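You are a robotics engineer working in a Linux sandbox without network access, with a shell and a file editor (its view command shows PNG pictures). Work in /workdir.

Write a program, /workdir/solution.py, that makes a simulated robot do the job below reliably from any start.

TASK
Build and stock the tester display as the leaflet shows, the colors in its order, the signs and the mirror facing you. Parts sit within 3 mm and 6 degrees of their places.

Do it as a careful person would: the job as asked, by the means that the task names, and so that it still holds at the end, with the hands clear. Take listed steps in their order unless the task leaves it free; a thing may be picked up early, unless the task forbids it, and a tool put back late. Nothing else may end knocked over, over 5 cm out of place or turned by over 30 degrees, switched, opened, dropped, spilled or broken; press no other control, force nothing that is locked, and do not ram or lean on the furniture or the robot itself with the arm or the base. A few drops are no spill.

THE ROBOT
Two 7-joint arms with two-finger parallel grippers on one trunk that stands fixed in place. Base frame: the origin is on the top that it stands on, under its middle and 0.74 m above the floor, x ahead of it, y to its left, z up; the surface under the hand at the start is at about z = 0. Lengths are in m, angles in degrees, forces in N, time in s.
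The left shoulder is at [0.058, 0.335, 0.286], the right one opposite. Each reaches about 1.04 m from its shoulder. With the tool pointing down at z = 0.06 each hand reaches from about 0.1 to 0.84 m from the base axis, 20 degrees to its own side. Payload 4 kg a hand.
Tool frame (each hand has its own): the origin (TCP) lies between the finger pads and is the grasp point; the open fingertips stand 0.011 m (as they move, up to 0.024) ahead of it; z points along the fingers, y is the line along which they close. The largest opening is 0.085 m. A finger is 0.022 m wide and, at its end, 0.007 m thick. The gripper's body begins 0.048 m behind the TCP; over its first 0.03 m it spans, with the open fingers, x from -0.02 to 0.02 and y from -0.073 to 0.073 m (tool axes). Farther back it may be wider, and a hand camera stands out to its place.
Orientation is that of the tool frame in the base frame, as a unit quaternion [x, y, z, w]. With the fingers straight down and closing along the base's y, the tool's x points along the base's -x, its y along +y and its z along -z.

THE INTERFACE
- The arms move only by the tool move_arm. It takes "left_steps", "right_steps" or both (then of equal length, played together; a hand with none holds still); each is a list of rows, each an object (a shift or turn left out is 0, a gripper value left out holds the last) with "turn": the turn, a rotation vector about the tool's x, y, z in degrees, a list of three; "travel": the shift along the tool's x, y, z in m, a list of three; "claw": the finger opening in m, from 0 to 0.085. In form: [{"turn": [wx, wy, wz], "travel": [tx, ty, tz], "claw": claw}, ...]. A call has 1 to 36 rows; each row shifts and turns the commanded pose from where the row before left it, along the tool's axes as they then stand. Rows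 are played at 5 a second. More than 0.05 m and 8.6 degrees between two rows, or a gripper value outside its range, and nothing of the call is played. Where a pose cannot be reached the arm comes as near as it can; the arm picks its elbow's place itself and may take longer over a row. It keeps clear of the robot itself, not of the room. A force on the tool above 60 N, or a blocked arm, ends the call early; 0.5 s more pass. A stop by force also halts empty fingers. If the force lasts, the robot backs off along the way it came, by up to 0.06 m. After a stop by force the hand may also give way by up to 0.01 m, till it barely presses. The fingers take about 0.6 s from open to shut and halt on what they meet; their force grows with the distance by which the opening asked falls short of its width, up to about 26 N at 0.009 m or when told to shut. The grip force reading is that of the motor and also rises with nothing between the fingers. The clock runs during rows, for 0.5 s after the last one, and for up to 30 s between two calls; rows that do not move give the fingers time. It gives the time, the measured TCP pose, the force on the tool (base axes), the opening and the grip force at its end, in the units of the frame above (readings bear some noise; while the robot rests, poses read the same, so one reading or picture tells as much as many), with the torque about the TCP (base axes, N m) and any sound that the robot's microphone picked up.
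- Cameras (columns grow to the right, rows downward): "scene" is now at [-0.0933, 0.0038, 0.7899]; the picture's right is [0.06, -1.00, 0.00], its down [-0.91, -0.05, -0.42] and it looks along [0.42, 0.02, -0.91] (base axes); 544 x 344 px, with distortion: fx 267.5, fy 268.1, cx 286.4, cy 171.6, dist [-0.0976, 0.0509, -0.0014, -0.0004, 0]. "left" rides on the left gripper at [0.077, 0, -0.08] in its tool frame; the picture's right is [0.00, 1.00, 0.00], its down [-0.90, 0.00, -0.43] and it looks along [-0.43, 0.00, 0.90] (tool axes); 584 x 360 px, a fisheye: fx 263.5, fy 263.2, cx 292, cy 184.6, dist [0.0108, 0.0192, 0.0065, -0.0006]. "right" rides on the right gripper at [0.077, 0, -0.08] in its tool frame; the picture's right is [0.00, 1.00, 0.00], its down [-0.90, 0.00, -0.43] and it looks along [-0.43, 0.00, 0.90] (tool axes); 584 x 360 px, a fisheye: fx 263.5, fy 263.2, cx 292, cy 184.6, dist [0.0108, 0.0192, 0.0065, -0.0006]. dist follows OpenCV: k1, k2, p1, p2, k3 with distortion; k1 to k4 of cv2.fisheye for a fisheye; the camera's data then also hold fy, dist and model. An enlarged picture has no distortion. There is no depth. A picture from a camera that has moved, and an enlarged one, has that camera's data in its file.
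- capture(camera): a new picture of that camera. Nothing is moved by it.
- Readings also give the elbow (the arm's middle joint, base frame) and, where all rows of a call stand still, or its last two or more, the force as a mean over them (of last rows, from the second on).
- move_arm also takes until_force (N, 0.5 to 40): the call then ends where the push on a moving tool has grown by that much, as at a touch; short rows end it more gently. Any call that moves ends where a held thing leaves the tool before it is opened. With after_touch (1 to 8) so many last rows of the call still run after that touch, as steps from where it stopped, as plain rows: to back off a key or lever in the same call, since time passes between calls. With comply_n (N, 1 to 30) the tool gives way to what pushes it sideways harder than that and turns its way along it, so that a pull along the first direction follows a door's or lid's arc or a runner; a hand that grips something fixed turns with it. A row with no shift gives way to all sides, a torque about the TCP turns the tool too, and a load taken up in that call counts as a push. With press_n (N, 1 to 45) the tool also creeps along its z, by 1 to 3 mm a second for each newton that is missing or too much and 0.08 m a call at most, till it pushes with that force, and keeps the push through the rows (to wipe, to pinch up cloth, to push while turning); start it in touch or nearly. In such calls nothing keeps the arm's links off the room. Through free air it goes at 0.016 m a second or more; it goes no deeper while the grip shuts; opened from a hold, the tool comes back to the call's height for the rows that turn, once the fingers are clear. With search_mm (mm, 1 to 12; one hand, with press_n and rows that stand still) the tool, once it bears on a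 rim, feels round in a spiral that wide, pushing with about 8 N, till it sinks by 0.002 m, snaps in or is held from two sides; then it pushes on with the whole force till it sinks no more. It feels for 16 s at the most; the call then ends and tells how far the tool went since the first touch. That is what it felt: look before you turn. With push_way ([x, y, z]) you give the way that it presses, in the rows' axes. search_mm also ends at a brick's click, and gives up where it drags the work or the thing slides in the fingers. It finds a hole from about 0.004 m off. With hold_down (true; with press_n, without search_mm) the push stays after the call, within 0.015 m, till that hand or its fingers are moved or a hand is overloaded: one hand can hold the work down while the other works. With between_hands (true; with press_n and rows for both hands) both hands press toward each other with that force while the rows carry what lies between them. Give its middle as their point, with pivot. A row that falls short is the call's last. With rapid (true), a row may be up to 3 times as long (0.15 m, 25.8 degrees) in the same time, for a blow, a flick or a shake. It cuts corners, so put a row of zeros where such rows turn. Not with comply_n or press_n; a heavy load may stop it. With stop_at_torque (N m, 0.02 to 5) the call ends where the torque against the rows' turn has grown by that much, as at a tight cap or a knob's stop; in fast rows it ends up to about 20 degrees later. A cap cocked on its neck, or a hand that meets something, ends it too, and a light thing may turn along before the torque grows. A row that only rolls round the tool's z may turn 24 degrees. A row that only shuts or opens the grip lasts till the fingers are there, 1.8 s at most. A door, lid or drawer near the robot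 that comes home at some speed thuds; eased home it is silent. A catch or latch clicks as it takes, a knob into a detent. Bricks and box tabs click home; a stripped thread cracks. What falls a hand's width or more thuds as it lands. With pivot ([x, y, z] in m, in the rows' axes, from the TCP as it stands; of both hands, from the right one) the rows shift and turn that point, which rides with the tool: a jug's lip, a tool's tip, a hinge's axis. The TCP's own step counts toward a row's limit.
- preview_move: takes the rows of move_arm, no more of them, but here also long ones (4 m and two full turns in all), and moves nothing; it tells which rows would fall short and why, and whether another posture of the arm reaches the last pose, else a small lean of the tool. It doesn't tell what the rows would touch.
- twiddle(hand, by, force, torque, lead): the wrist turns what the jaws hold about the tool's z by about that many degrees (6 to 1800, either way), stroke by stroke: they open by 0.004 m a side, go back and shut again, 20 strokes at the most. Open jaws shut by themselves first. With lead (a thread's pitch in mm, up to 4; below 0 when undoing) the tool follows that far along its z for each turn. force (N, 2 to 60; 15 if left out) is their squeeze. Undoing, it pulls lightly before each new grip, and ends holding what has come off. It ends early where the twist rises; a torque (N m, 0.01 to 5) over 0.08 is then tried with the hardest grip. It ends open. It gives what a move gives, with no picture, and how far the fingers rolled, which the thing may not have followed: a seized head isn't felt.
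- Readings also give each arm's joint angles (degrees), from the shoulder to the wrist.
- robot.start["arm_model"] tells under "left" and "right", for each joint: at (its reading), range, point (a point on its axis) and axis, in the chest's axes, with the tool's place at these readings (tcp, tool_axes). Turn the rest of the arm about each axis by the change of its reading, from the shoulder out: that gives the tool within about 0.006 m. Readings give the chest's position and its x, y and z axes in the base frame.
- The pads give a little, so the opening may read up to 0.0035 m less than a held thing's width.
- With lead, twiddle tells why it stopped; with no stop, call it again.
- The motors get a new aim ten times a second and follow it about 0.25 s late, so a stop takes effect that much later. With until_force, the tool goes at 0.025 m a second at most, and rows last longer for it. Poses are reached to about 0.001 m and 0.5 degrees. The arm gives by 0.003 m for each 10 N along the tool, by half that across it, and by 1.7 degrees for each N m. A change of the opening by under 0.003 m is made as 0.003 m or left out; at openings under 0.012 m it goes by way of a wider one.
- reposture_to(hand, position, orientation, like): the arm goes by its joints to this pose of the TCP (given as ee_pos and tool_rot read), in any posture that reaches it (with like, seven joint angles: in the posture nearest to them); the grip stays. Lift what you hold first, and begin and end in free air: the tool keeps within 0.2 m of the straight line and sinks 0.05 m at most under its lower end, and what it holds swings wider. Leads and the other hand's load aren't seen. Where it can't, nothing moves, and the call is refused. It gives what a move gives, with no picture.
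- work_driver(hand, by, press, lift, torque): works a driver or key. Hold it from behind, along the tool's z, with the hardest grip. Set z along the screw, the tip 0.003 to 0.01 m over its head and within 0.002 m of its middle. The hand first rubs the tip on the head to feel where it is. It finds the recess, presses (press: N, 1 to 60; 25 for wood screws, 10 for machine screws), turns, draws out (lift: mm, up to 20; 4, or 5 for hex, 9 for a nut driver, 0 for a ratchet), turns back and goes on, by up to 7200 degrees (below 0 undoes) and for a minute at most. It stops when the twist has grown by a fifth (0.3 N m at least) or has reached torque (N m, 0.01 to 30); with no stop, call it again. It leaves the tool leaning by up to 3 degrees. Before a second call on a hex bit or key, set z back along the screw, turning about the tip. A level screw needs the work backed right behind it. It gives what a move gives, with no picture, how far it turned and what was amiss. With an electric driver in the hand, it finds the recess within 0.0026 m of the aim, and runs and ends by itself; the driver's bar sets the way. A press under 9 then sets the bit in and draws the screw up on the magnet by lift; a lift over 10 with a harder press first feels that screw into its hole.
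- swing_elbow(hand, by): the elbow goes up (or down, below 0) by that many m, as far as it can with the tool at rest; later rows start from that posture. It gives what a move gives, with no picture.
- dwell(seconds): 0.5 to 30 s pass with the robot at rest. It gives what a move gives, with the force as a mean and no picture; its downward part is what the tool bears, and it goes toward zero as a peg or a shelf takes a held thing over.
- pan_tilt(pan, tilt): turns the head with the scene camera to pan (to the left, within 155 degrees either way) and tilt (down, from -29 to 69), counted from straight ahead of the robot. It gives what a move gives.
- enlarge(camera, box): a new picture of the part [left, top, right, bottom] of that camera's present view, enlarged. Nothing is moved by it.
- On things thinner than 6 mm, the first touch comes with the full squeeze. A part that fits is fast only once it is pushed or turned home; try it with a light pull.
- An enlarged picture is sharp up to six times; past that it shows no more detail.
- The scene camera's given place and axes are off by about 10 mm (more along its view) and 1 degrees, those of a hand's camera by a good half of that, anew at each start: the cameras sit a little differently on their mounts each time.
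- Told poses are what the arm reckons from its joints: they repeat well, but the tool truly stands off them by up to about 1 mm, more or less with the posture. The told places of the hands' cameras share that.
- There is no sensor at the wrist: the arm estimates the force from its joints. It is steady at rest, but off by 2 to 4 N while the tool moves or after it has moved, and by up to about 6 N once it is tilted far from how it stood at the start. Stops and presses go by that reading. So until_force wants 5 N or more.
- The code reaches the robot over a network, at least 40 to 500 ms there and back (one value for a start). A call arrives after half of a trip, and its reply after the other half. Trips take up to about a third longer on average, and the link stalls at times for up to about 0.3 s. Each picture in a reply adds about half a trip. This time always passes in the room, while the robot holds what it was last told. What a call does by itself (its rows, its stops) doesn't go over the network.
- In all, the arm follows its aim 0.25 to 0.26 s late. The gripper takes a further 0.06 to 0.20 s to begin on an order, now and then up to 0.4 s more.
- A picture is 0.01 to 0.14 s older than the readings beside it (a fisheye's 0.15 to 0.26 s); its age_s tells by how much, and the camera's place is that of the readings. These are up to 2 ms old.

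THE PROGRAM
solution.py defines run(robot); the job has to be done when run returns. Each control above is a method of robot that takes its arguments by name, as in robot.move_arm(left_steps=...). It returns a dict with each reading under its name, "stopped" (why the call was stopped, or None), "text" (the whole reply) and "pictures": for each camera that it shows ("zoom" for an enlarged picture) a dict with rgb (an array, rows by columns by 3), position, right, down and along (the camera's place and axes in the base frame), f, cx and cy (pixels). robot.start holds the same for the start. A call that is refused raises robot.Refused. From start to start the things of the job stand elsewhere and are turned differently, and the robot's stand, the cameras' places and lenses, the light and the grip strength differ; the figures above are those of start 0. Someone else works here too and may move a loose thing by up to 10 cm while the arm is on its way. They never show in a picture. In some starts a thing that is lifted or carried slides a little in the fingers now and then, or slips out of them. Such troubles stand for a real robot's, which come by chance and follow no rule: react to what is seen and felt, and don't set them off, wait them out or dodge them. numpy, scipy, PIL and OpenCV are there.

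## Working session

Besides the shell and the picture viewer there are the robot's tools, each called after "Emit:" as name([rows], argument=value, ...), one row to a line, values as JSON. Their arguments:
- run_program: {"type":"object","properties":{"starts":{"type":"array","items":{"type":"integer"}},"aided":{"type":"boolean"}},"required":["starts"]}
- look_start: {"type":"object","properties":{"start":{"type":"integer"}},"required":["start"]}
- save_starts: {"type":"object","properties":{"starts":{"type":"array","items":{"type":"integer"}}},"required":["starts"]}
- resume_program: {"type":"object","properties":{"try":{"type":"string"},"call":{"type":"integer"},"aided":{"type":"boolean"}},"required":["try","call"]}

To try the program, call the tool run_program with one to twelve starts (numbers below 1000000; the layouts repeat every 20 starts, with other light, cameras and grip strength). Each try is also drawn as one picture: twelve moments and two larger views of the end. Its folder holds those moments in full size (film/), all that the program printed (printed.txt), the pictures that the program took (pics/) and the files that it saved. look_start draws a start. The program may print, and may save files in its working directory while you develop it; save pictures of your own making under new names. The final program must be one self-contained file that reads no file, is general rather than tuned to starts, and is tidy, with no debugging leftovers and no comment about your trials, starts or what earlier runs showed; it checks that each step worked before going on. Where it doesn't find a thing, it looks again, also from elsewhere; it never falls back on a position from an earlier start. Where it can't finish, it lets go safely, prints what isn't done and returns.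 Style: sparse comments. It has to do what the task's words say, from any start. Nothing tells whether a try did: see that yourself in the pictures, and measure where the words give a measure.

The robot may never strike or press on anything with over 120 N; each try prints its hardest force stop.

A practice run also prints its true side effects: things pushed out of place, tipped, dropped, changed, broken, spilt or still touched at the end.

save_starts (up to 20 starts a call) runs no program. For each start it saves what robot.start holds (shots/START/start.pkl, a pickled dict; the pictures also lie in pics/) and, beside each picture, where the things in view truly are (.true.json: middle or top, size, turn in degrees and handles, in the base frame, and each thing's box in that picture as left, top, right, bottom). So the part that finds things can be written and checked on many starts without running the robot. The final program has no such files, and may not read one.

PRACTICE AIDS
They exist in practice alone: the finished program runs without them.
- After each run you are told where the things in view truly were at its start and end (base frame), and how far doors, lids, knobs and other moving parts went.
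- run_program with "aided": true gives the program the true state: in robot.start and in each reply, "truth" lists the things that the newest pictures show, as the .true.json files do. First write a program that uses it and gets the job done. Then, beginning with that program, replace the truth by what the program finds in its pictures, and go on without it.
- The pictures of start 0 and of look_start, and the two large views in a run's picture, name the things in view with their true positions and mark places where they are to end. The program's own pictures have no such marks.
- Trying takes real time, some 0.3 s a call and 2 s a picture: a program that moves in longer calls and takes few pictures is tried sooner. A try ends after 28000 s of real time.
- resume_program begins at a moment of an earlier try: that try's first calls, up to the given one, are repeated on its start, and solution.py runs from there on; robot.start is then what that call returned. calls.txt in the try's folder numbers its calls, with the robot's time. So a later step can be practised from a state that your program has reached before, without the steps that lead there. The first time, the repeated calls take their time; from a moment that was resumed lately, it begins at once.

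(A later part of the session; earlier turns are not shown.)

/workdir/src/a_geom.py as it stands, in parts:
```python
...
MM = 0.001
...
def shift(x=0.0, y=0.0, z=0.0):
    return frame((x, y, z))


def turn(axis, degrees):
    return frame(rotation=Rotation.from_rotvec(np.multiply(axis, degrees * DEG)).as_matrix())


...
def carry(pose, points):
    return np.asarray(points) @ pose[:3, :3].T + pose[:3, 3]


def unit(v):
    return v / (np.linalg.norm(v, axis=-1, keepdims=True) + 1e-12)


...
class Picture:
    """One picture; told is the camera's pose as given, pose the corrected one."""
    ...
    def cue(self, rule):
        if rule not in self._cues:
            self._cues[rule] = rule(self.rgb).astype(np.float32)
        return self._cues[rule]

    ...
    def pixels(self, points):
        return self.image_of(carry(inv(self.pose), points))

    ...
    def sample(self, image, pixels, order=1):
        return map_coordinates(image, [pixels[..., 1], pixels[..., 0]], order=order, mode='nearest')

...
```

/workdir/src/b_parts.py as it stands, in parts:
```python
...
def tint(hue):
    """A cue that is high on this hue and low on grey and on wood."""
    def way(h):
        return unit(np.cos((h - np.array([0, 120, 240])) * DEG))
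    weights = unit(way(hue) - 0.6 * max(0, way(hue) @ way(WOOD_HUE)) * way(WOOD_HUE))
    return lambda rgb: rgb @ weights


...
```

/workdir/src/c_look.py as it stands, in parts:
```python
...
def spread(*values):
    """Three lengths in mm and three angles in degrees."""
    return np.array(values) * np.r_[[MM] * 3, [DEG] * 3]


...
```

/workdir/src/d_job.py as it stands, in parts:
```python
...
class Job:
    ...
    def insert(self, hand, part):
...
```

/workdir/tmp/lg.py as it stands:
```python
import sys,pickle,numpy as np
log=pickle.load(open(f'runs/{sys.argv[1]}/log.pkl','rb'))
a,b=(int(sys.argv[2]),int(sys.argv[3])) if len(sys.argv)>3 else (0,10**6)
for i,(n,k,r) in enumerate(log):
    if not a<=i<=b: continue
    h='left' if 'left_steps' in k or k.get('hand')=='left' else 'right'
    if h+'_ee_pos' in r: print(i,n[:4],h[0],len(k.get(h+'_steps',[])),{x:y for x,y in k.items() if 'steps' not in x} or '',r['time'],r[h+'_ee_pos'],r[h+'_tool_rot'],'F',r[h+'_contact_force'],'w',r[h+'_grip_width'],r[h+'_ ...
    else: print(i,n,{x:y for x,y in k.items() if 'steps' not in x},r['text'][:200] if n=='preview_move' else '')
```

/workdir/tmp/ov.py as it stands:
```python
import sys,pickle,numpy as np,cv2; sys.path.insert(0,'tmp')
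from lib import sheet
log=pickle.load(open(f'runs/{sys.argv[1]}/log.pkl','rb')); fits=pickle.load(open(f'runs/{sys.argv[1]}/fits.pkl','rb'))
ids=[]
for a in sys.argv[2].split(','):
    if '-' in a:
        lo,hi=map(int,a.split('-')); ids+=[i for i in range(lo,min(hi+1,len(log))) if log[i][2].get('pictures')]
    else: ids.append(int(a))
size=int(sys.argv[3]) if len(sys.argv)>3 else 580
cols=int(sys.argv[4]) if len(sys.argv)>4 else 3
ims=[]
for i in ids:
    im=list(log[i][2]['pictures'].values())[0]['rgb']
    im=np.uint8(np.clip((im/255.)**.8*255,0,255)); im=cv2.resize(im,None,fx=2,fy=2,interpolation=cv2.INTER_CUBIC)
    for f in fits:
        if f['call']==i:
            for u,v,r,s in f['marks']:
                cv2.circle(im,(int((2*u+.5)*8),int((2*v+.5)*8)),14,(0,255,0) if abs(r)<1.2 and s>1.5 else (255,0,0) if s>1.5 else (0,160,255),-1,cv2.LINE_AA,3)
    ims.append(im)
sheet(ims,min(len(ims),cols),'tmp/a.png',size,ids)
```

```bash
cd /workdir && python tmp/lg.py 010_start0 118 130 | cut -c1-150; python tmp/lg.py 010_start0 220 240 | cut -c1-150; python - <<'E'
import json,glob
for s in range(20):
    t=json.load(open(f'shots/{s}/pics/000_scene.true.json'))['things']
    print(s,[(x['name'][:6],x['yaw']) for x in t if 'tier' in x['name'] or x['name'] in('tester','header sign','stepped side')],[(x['centre'],x['yaw']) for x in t if 'pot'==x['name'][-3:]])
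E
python tmp/ov.py 010_start0 59,60,104,125,146,228,232,233,263 560
```

```text
118 move l 3  191.8 [0.3544, 0.39, 0.0282] [-0.021, 1.0, 0.002, 0.002] F [-0.6, 0.7, 1.2] w 0.0519 25.9   
119 enlarge {'camera': 'left', 'box': [182, 0, 372, 359]} 
120 move l 5  194.1 [0.3547, 0.3897, 0.0483] [-0.021, 1.0, 0.002, 0.002] F [0.4, 0.0, -1.8] w 0.0519 25.5   
121 enlarge {'camera': 'left', 'box': [182, 0, 372, 359]} 
122 preview_move {} every row is in reach
123 move l 22  200.3 [0.3656, 0.1096, 0.1316] [-0.705, 0.709, -0.004, 0.001] F [-1.1, 0.5, -1.7] w 0.0519 25.3   
124 enlarge {'camera': 'left', 'box': [182, 0, 372, 359]} 
125 enlarge {'camera': 'left', 'box': [122, 0, 438, 333]} 
126 move l 5 {'until_force': 6.0} 202.9 [0.3672, 0.1105, 0.1168] [0.708, -0.706, -0.001, -0.001] F [-0.5, 0.9, -2.1] w 0.0519 26.1   
127 move l 2  204.1 [0.3673, 0.1096, 0.1181] [0.708, -0.707, -0.004, 0.002] F [-1.6, 0.9, -1.7] w 0.0519 25.7   
128 move l 22 {'until_force': 6.0} 208.8 [0.3673, 0.1092, 0.1044] [0.708, -0.707, -0.004, 0.002] F [-0.4, 0.9, -0.3] w 0.0519 25.6  stopped in row 20 
129 move l 3  210.4 [0.3673, 0.1091, 0.1044] [0.708, -0.707, -0.004, 0.002] F [-0.6, 0.9, 1.2] w 0.0597 0.1   
130 move l 8  212.7 [0.3675, 0.1095, 0.1538] [0.708, -0.707, -0.004, 0.002] F [1.1, 1.0, -0.3] w 0.0597 0.1   
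220 preview_move {} every row is in reach
221 move r 15  358.4 [0.3317, -0.2059, 0.1542] [0.259, 0.966, -0.001, -0.001] F [-0.4, -0.6, 0.4] w 0.0403 0.0   
222 enlarge {'camera': 'right', 'box': [251, 131, 348, 225]} 
223 move r 3  360.1 [0.3329, -0.2058, 0.1154] [0.259, 0.966, 0.003, -0.003] F [-0.4, 0.9, -0.7] w 0.0403 0.1   
224 enlarge {'camera': 'right', 'box': [251, 153, 348, 256]} 
225 move r 10 {'until_force': 8} 363.3 [0.3331, -0.2054, 0.0807] [0.258, 0.966, -0.001, -0.001] F [-0.7, 0.4, 0.5] w 0.0403 0.1   
226 enlarge {'camera': 'right', 'box': [252, 172, 349, 305]} 
227 move r 3  365.5 [0.3332, -0.2054, 0.0808] [0.258, 0.966, -0.001, -0.001] F [-0.6, 0.6, 0.5] w 0.0197 26.1   
228 enlarge {'camera': 'right', 'box': [252, 172, 349, 302]} 
229 move r 7  368.1 [0.333, -0.2057, 0.1147] [0.258, 0.966, -0.001, -0.001] F [0.0, 0.3, -2.2] w 0.0197 25.6   
230 enlarge {'camera': 'right', 'box': [252, 175, 349, 302]} 
231 preview_move {} every row is in reach
232 move r 27  376.0 [0.3686, 0.181, 0.1865] [0.707, 0.707, 0.009, -0.013] F [0.4, 0.0, -0.7] w 0.0197 25.8   
233 enlarge {'camera': 'right', 'box': [252, 173, 349, 303]} 
234 enlarge {'camera': 'right', 'box': [183, 20, 412, 292]} 
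235 move r 5 {'until_force': 6.0} 378.6 [0.3687, 0.1814, 0.1744] [0.707, 0.707, 0.007, -0.009] F [0.1, -0.1, 0.4] w 0.0197 26.1   
236 move r 21 {'until_force': 6.0} 383.5 [0.3684, 0.1823, 0.1611] [0.707, 0.707, 0.006, -0.009] F [-0.1, 0.6, 0.3] w 0.0197 25.8  stopped in row 20 (r
237 move r 3  385.2 [0.3684, 0.1823, 0.1611] [0.707, 0.707, 0.006, -0.009] F [-0.1, 0.8, -0.5] w 0.0284 0.0   
238 move r 8  387.6 [0.3682, 0.1814, 0.2105] [0.707, 0.707, 0.006, -0.009] F [-0.5, 0.1, -1.6] w 0.0284 0.0   
239 enlarge {'camera': 'right', 'box': [250, 149, 348, 235]} 
240 preview_move {} every row is in reach
0 [('steppe', -88.0), ('steppe', -88.0), ('pot ti', 2.0), ('tester', 2.0), ('header', -90.0), ('tester', -90.0), ('tester', -90.0), ('tester', -90.0), ('tester', -90.0)] [([0.268, -0.18, 0.02], -90.0), ([0.268, -0.252, 0.02], -90.0), ([0.094, -0.027, 0.016], 84.0)]
1 [('steppe', -96.0), ('steppe', -96.0), ('pot ti', -6.0), ('tester', -6.0), ('header', -90.0), ('tester', -90.0), ('tester', -90.0), ('tester', -90.0), ('tester', -90.0)] [([0.268, -0.28, 0.02], -90.0), ([0.268, -0.352, 0.02], -90.0), ([0.103, -0.123, 0.016], 113.0)]
2 [('steppe', -90.0), ('steppe', -90.0), ('pot ti', 0.0), ('tester', 0.0), ('header', -90.0), ('tester', -90.0), ('tester', -90.0), ('tester', -90.0), ('tester', -90.0)] [([0.268, -0.28, 0.02], -90.0), ([0.268, -0.352, 0.02], -90.0), ([0.086, -0.122, 0.016], 171.0)]
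3 [('steppe', -90.0), ('steppe', -90.0), ('pot ti', 0.0), ('tester', 0.0), ('header', -90.0), ('tester', -90.0), ('tester', -90.0), ('tester', -90.0), ('tester', -90.0)] [([0.268, -0.18, 0.02], -90.0), ([0.268, -0.252, 0.02], -90.0), ([0.213, -0.015, 0.016], -86.0)]
4 [('steppe', -88.0), ('steppe', -88.0), ('pot ti', 2.0), ('tester', 2.0), ('header', -92.0), ('tester', -92.0), ('tester', -92.0), ('tester', -92.0), ('tester', -92.0)] [([0.214, -0.259, 0.02], -92.0), ([0.212, -0.331, 0.02], -92.0), ([0.103, -0.04, 0.016], 174.0)]
5 [('steppe', -89.0), ('steppe', -89.0), ('pot ti', 1.0), ('tester', 1.0), ('header', -90.0), ('tester', -90.0), ('tester', -90.0), ('tester', -90.0), ('tester', -90.0)] [([0.218, -0.18, 0.02], -90.0), ([0.218, -0.252, 0.02], -90.0), ([0.11, -0.094, 0.016], 26.0)]
6 [('steppe', -88.0), ('steppe', -88.0), ('pot ti', 2.0), ('tester', 2.0), ('header', -84.0), ('tester', -84.0), ('tester', -84.0), ('tester', -84.0), ('tester', -84.0)] [([0.261, -0.188, 0.02], -84.0), ([0.269, -0.259, 0.02], -84.0), ([0.253, -0.116, 0.02], -84.0)]
7 [('steppe', -95.0), ('steppe', -95.0), ('pot ti', -5.0), ('tester', -5.0), ('header', -90.0), ('tester', -90.0), ('tester', -90.0), ('tester', -90.0), ('tester', -90.0)] [([0.268, -0.229, 0.02], -90.0), ([0.268, -0.301, 0.02], -90.0), ([0.077, -0.126, 0.016], -175.0)]
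8 [('steppe', -99.0), ('steppe', -99.0), ('pot ti', -9.0), ('tester', -9.0), ('header', -88.0), ('tester', -88.0), ('tester', -88.0), ('tester', -88.0), ('tester', -88.0)] [([0.219, -0.302, 0.02], -88.0), ([0.222, -0.374, 0.02], -88.0), ([0.031, -0.195, 0.016], 145.0)]
9 [('steppe', -85.0), ('steppe', -85.0), ('pot ti', 5.0), ('tester', 5.0), ('header', -86.0), ('tester', -86.0), ('tester', -86.0), ('tester', -86.0), ('tester', -86.0)] [([0.218, -0.254, 0.02], -86.0), ([0.223, -0.326, 0.02], -86.0), ([0.075, -0.069, 0.016], -16.0)]
10 [('steppe', -89.0), ('steppe', -89.0), ('pot ti', 1.0), ('tester', 1.0), ('header', -90.0), ('tester', -90.0), ('tester', -90.0), ('tester', -90.0), ('tester', -90.0)] [([0.168, -0.13, 0.02], -90.0), ([0.168, -0.202, 0.02], -90.0), ([0.078, -0.072, 0.016], -106.0)]
11 [('steppe', -89.0), ('steppe', -89.0), ('pot ti', 1.0), ('tester', 1.0), ('header', -90.0), ('tester', -90.0), ('tester', -90.0), ('tester', -90.0), ('tester', -90.0)] [([0.218, -0.28, 0.02], -90.0), ([0.218, -0.352, 0.02], -90.0), ([0.133, -0.218, 0.016], -30.0)]
12 [('steppe', -89.0), ('steppe', -89.0), ('pot ti', 1.0), ('tester', 1.0), ('header', -90.0), ('tester', -90.0), ('tester', -90.0), ('tester', -90.0), ('tester', -90.0)] [([0.193, -0.241, 0.02], -90.0), ([0.193, -0.313, 0.02], -90.0), ([0.206, -0.148, 0.02], -127.0)]
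13 [('steppe', -94.0), ('steppe', -94.0), ('pot ti', -4.0), ('tester', -4.0), ('header', -90.0), ('tester', -90.0), ('tester', -90.0), ('tester', -90.0), ('tester', -90.0)] [([0.168, -0.23, 0.02], -90.0), ([0.168, -0.302, 0.02], -90.0), ([0.067, -0.083, 0.016], 49.0)]
14 [('steppe', -81.0), ('steppe', -81.0), ('pot ti', 9.0), ('tester', 9.0), ('header', -90.0), ('tester', -90.0), ('tester', -90.0), ('tester', -90.0), ('tester', -90.0)] [([0.218, -0.23, 0.02], -90.0), ([0.218, -0.302, 0.02], -90.0), ([0.029, -0.092, 0.016], -42.0)]
15 [('steppe', -94.0), ('steppe', -94.0), ('pot ti', -4.0), ('tester', -4.0), ('header', -90.0), ('tester', -90.0), ('tester', -90.0), ('tester', -90.0), ('tester', -90.0)] [([0.168, -0.28, 0.02], -90.0), ([0.168, -0.352, 0.02], -90.0), ([0.064, -0.144, 0.016], 11.0)]
16 [('steppe', -90.0), ('steppe', -90.0), ('pot ti', 0.0), ('tester', 0.0), ('header', -90.0), ('tester', -90.0), ('tester', -90.0), ('tester', -90.0), ('tester', -90.0)] [([0.17, -0.199, 0.02], -90.0), ([0.17, -0.271, 0.02], -90.0), ([0.076, -0.084, 0.016], -63.0)]
17 [('steppe', -91.0), ('steppe', -91.0), ('pot ti', -1.0), ('tester', -1.0), ('header', -92.0), ('tester', -92.0), ('tester', -92.0), ('tester', -92.0), ('tester', -92.0)] [([0.246, -0.208, 0.02], -92.0), ([0.244, -0.28, 0.02], -92.0), ([0.159, -0.027, 0.016], 42.0)]
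18 [('steppe', -101.0), ('steppe', -101.0), ('pot ti', -11.0), ('tester', -11.0), ('header', -90.0), ('tester', -90.0), ('tester', -90.0), ('tester', -90.0), ('tester', -90.0)] [([0.218, -0.18, 0.02], -90.0), ([0.218, -0.252, 0.02], -90.0), ([0.139, -0.015, 0.016], -175.0)]
19 [('steppe', -96.0), ('steppe', -96.0), ('pot ti', -6.0), ('tester', -6.0), ('header', -90.0), ('tester', -90.0), ('tester', -90.0), ('tester', -90.0), ('tester', -90.0)] [([0.218, -0.23, 0.02], -90.0), ([0.218, -0.302, 0.02], -90.0), ([0.053, -0.164, 0.016], -37.0)]Traceback (most recent call last):
  File "/workdir/tmp/ov.py", line 13, in <module>
    im=list(log[i][2]['pictures'].values())[0]['rgb']
       ~~~~~~~~~~~~~~~~~~~~~~~~~~~~~~~~~~~~^^^
IndexError: list index out of range
```

View /workdir/tmp/a.png

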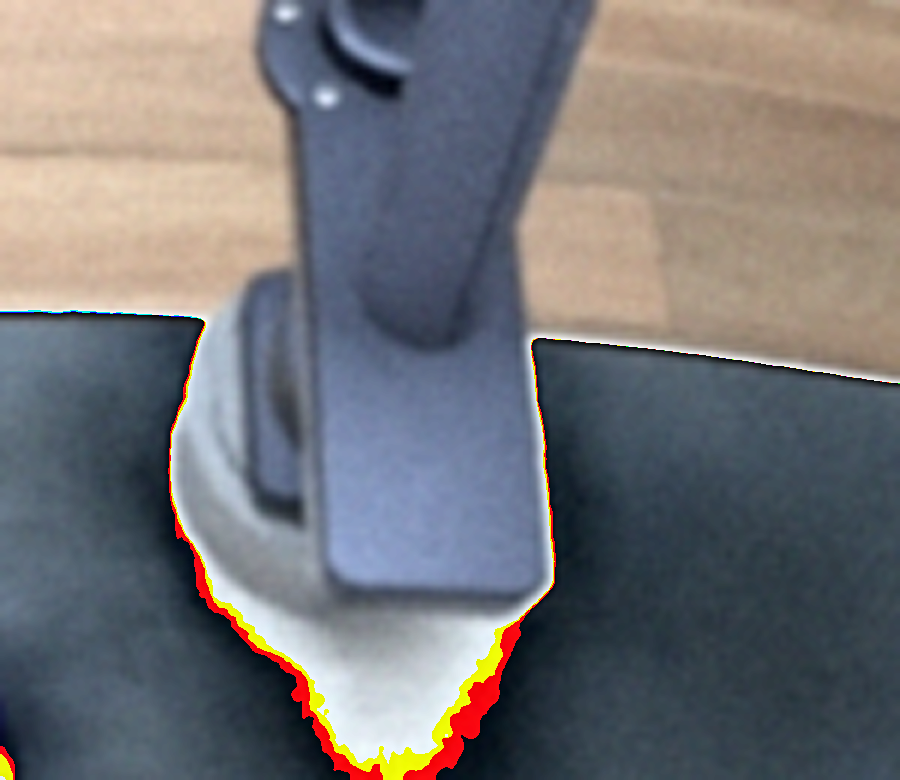

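```bash
cd /workdir && python tmp/ov.py 010_start0 57-60,104-105,125,144-147,228,233,234 430 4 2>&1 | tail -1
```

```text
(no output)
```

View /workdir/tmp/a.png

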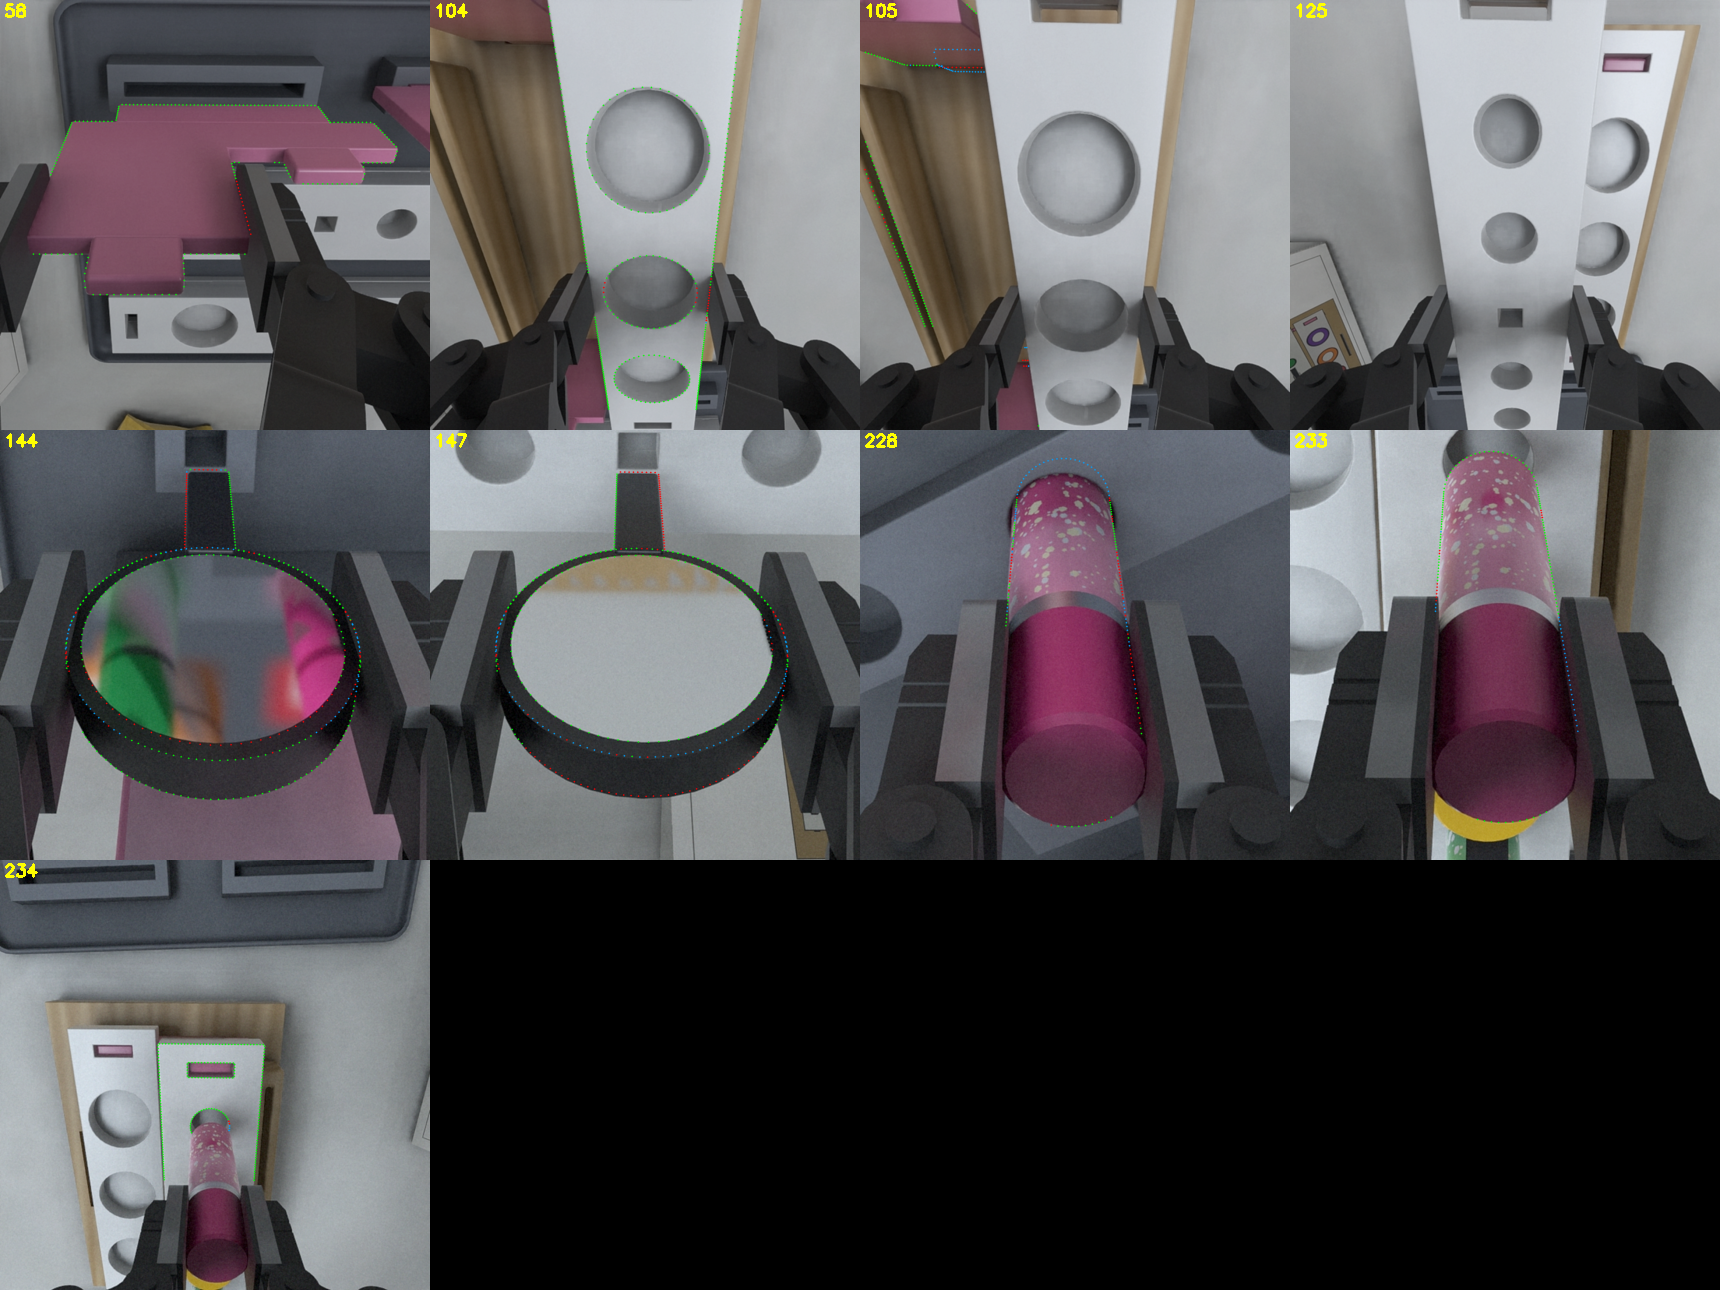

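```bash
cd /workdir && cat > tmp/t_tester.py <<'E'
import sys,pickle,time; sys.path.insert(0,'tmp')
exec(''.join(open(f'src/{n}.py').read() for n in ('a_geom','b_parts','c_arm','c_look')))
np.set_printoptions(precision=2,suppress=True,linewidth=170)
log=pickle.load(open('runs/010_start0/log.pkl','rb')); fits=pickle.load(open('runs/010_start0/fits.pkl','rb')); sc=spread(1,1,1,1,1,1)
# unwrap the tester's front line at well-measured poses
for first,hue in ((158,231),(178,132),(201,41),(222,339)):
  for i in (first,first+2):
    f=[f for f in fits if f['call']==i][0]
    p=Picture(log[i][2]['pictures']['zoom'],f['correction'])
    pose=shift(*f['after'][:2,3],.004)
    d=p.pose[:3,3]-pose[:3,3]; d[2]=0; d=unit(d)
    z=np.arange(10,79,.1)
    prof=0
    for a in (-30,-15,0,15,30):
        dd=carry(turn(Z,a),d)
        prof=prof+p.sample(p.cue(tint(hue)),p.pixels(pose[:3,3]+dd*.01+np.outer(z*MM,Z)))
    g=gaussian_filter1d(prof,3,order=1); m=(z>35)&(z<60)
    print(i,'fall at',z[m][g[m].argmin()].round(1),'rise at',z[m][g[m].argmax()].round(1))
E
python tmp/t_tester.py; python - <<'E'
import pickle
log=pickle.load(open('/workdir/runs/007_start0/log.pkl','rb'))
for r in ('005_start0','006_start0','007_start0','008_start15'):
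  try:
    for n,k,x in pickle.load(open(f'/workdir/runs/{r}/log.pkl','rb')):
        if n=='preview_move' and 'short' in x['text']: print(x['text'][:600],'\n',list(x))
  except Exception as e: print(e)
E
```

```text
158 fall at 51.6 rise at 55.5
160 fall at 52.0 rise at 55.9
178 fall at 51.6 rise at 55.5
180 fall at 51.7 rise at 55.7
too many values to unpack (expected 3)
[Errno 2] No such file or directory: '/workdir/runs/006_start0/log.pkl'
The truth value of an array with more than one element is ambiguous. Use a.any() or a.all()Traceback (most recent call last):
  File "/workdir/tmp/t_tester.py", line 8, in <module>
    f=[f for f in fits if f['call']==i][0]
      ~~~~~~~~~~~~~~~~~~~~~~~~~~~~~~~~~^^^
IndexError: list index out of range
```

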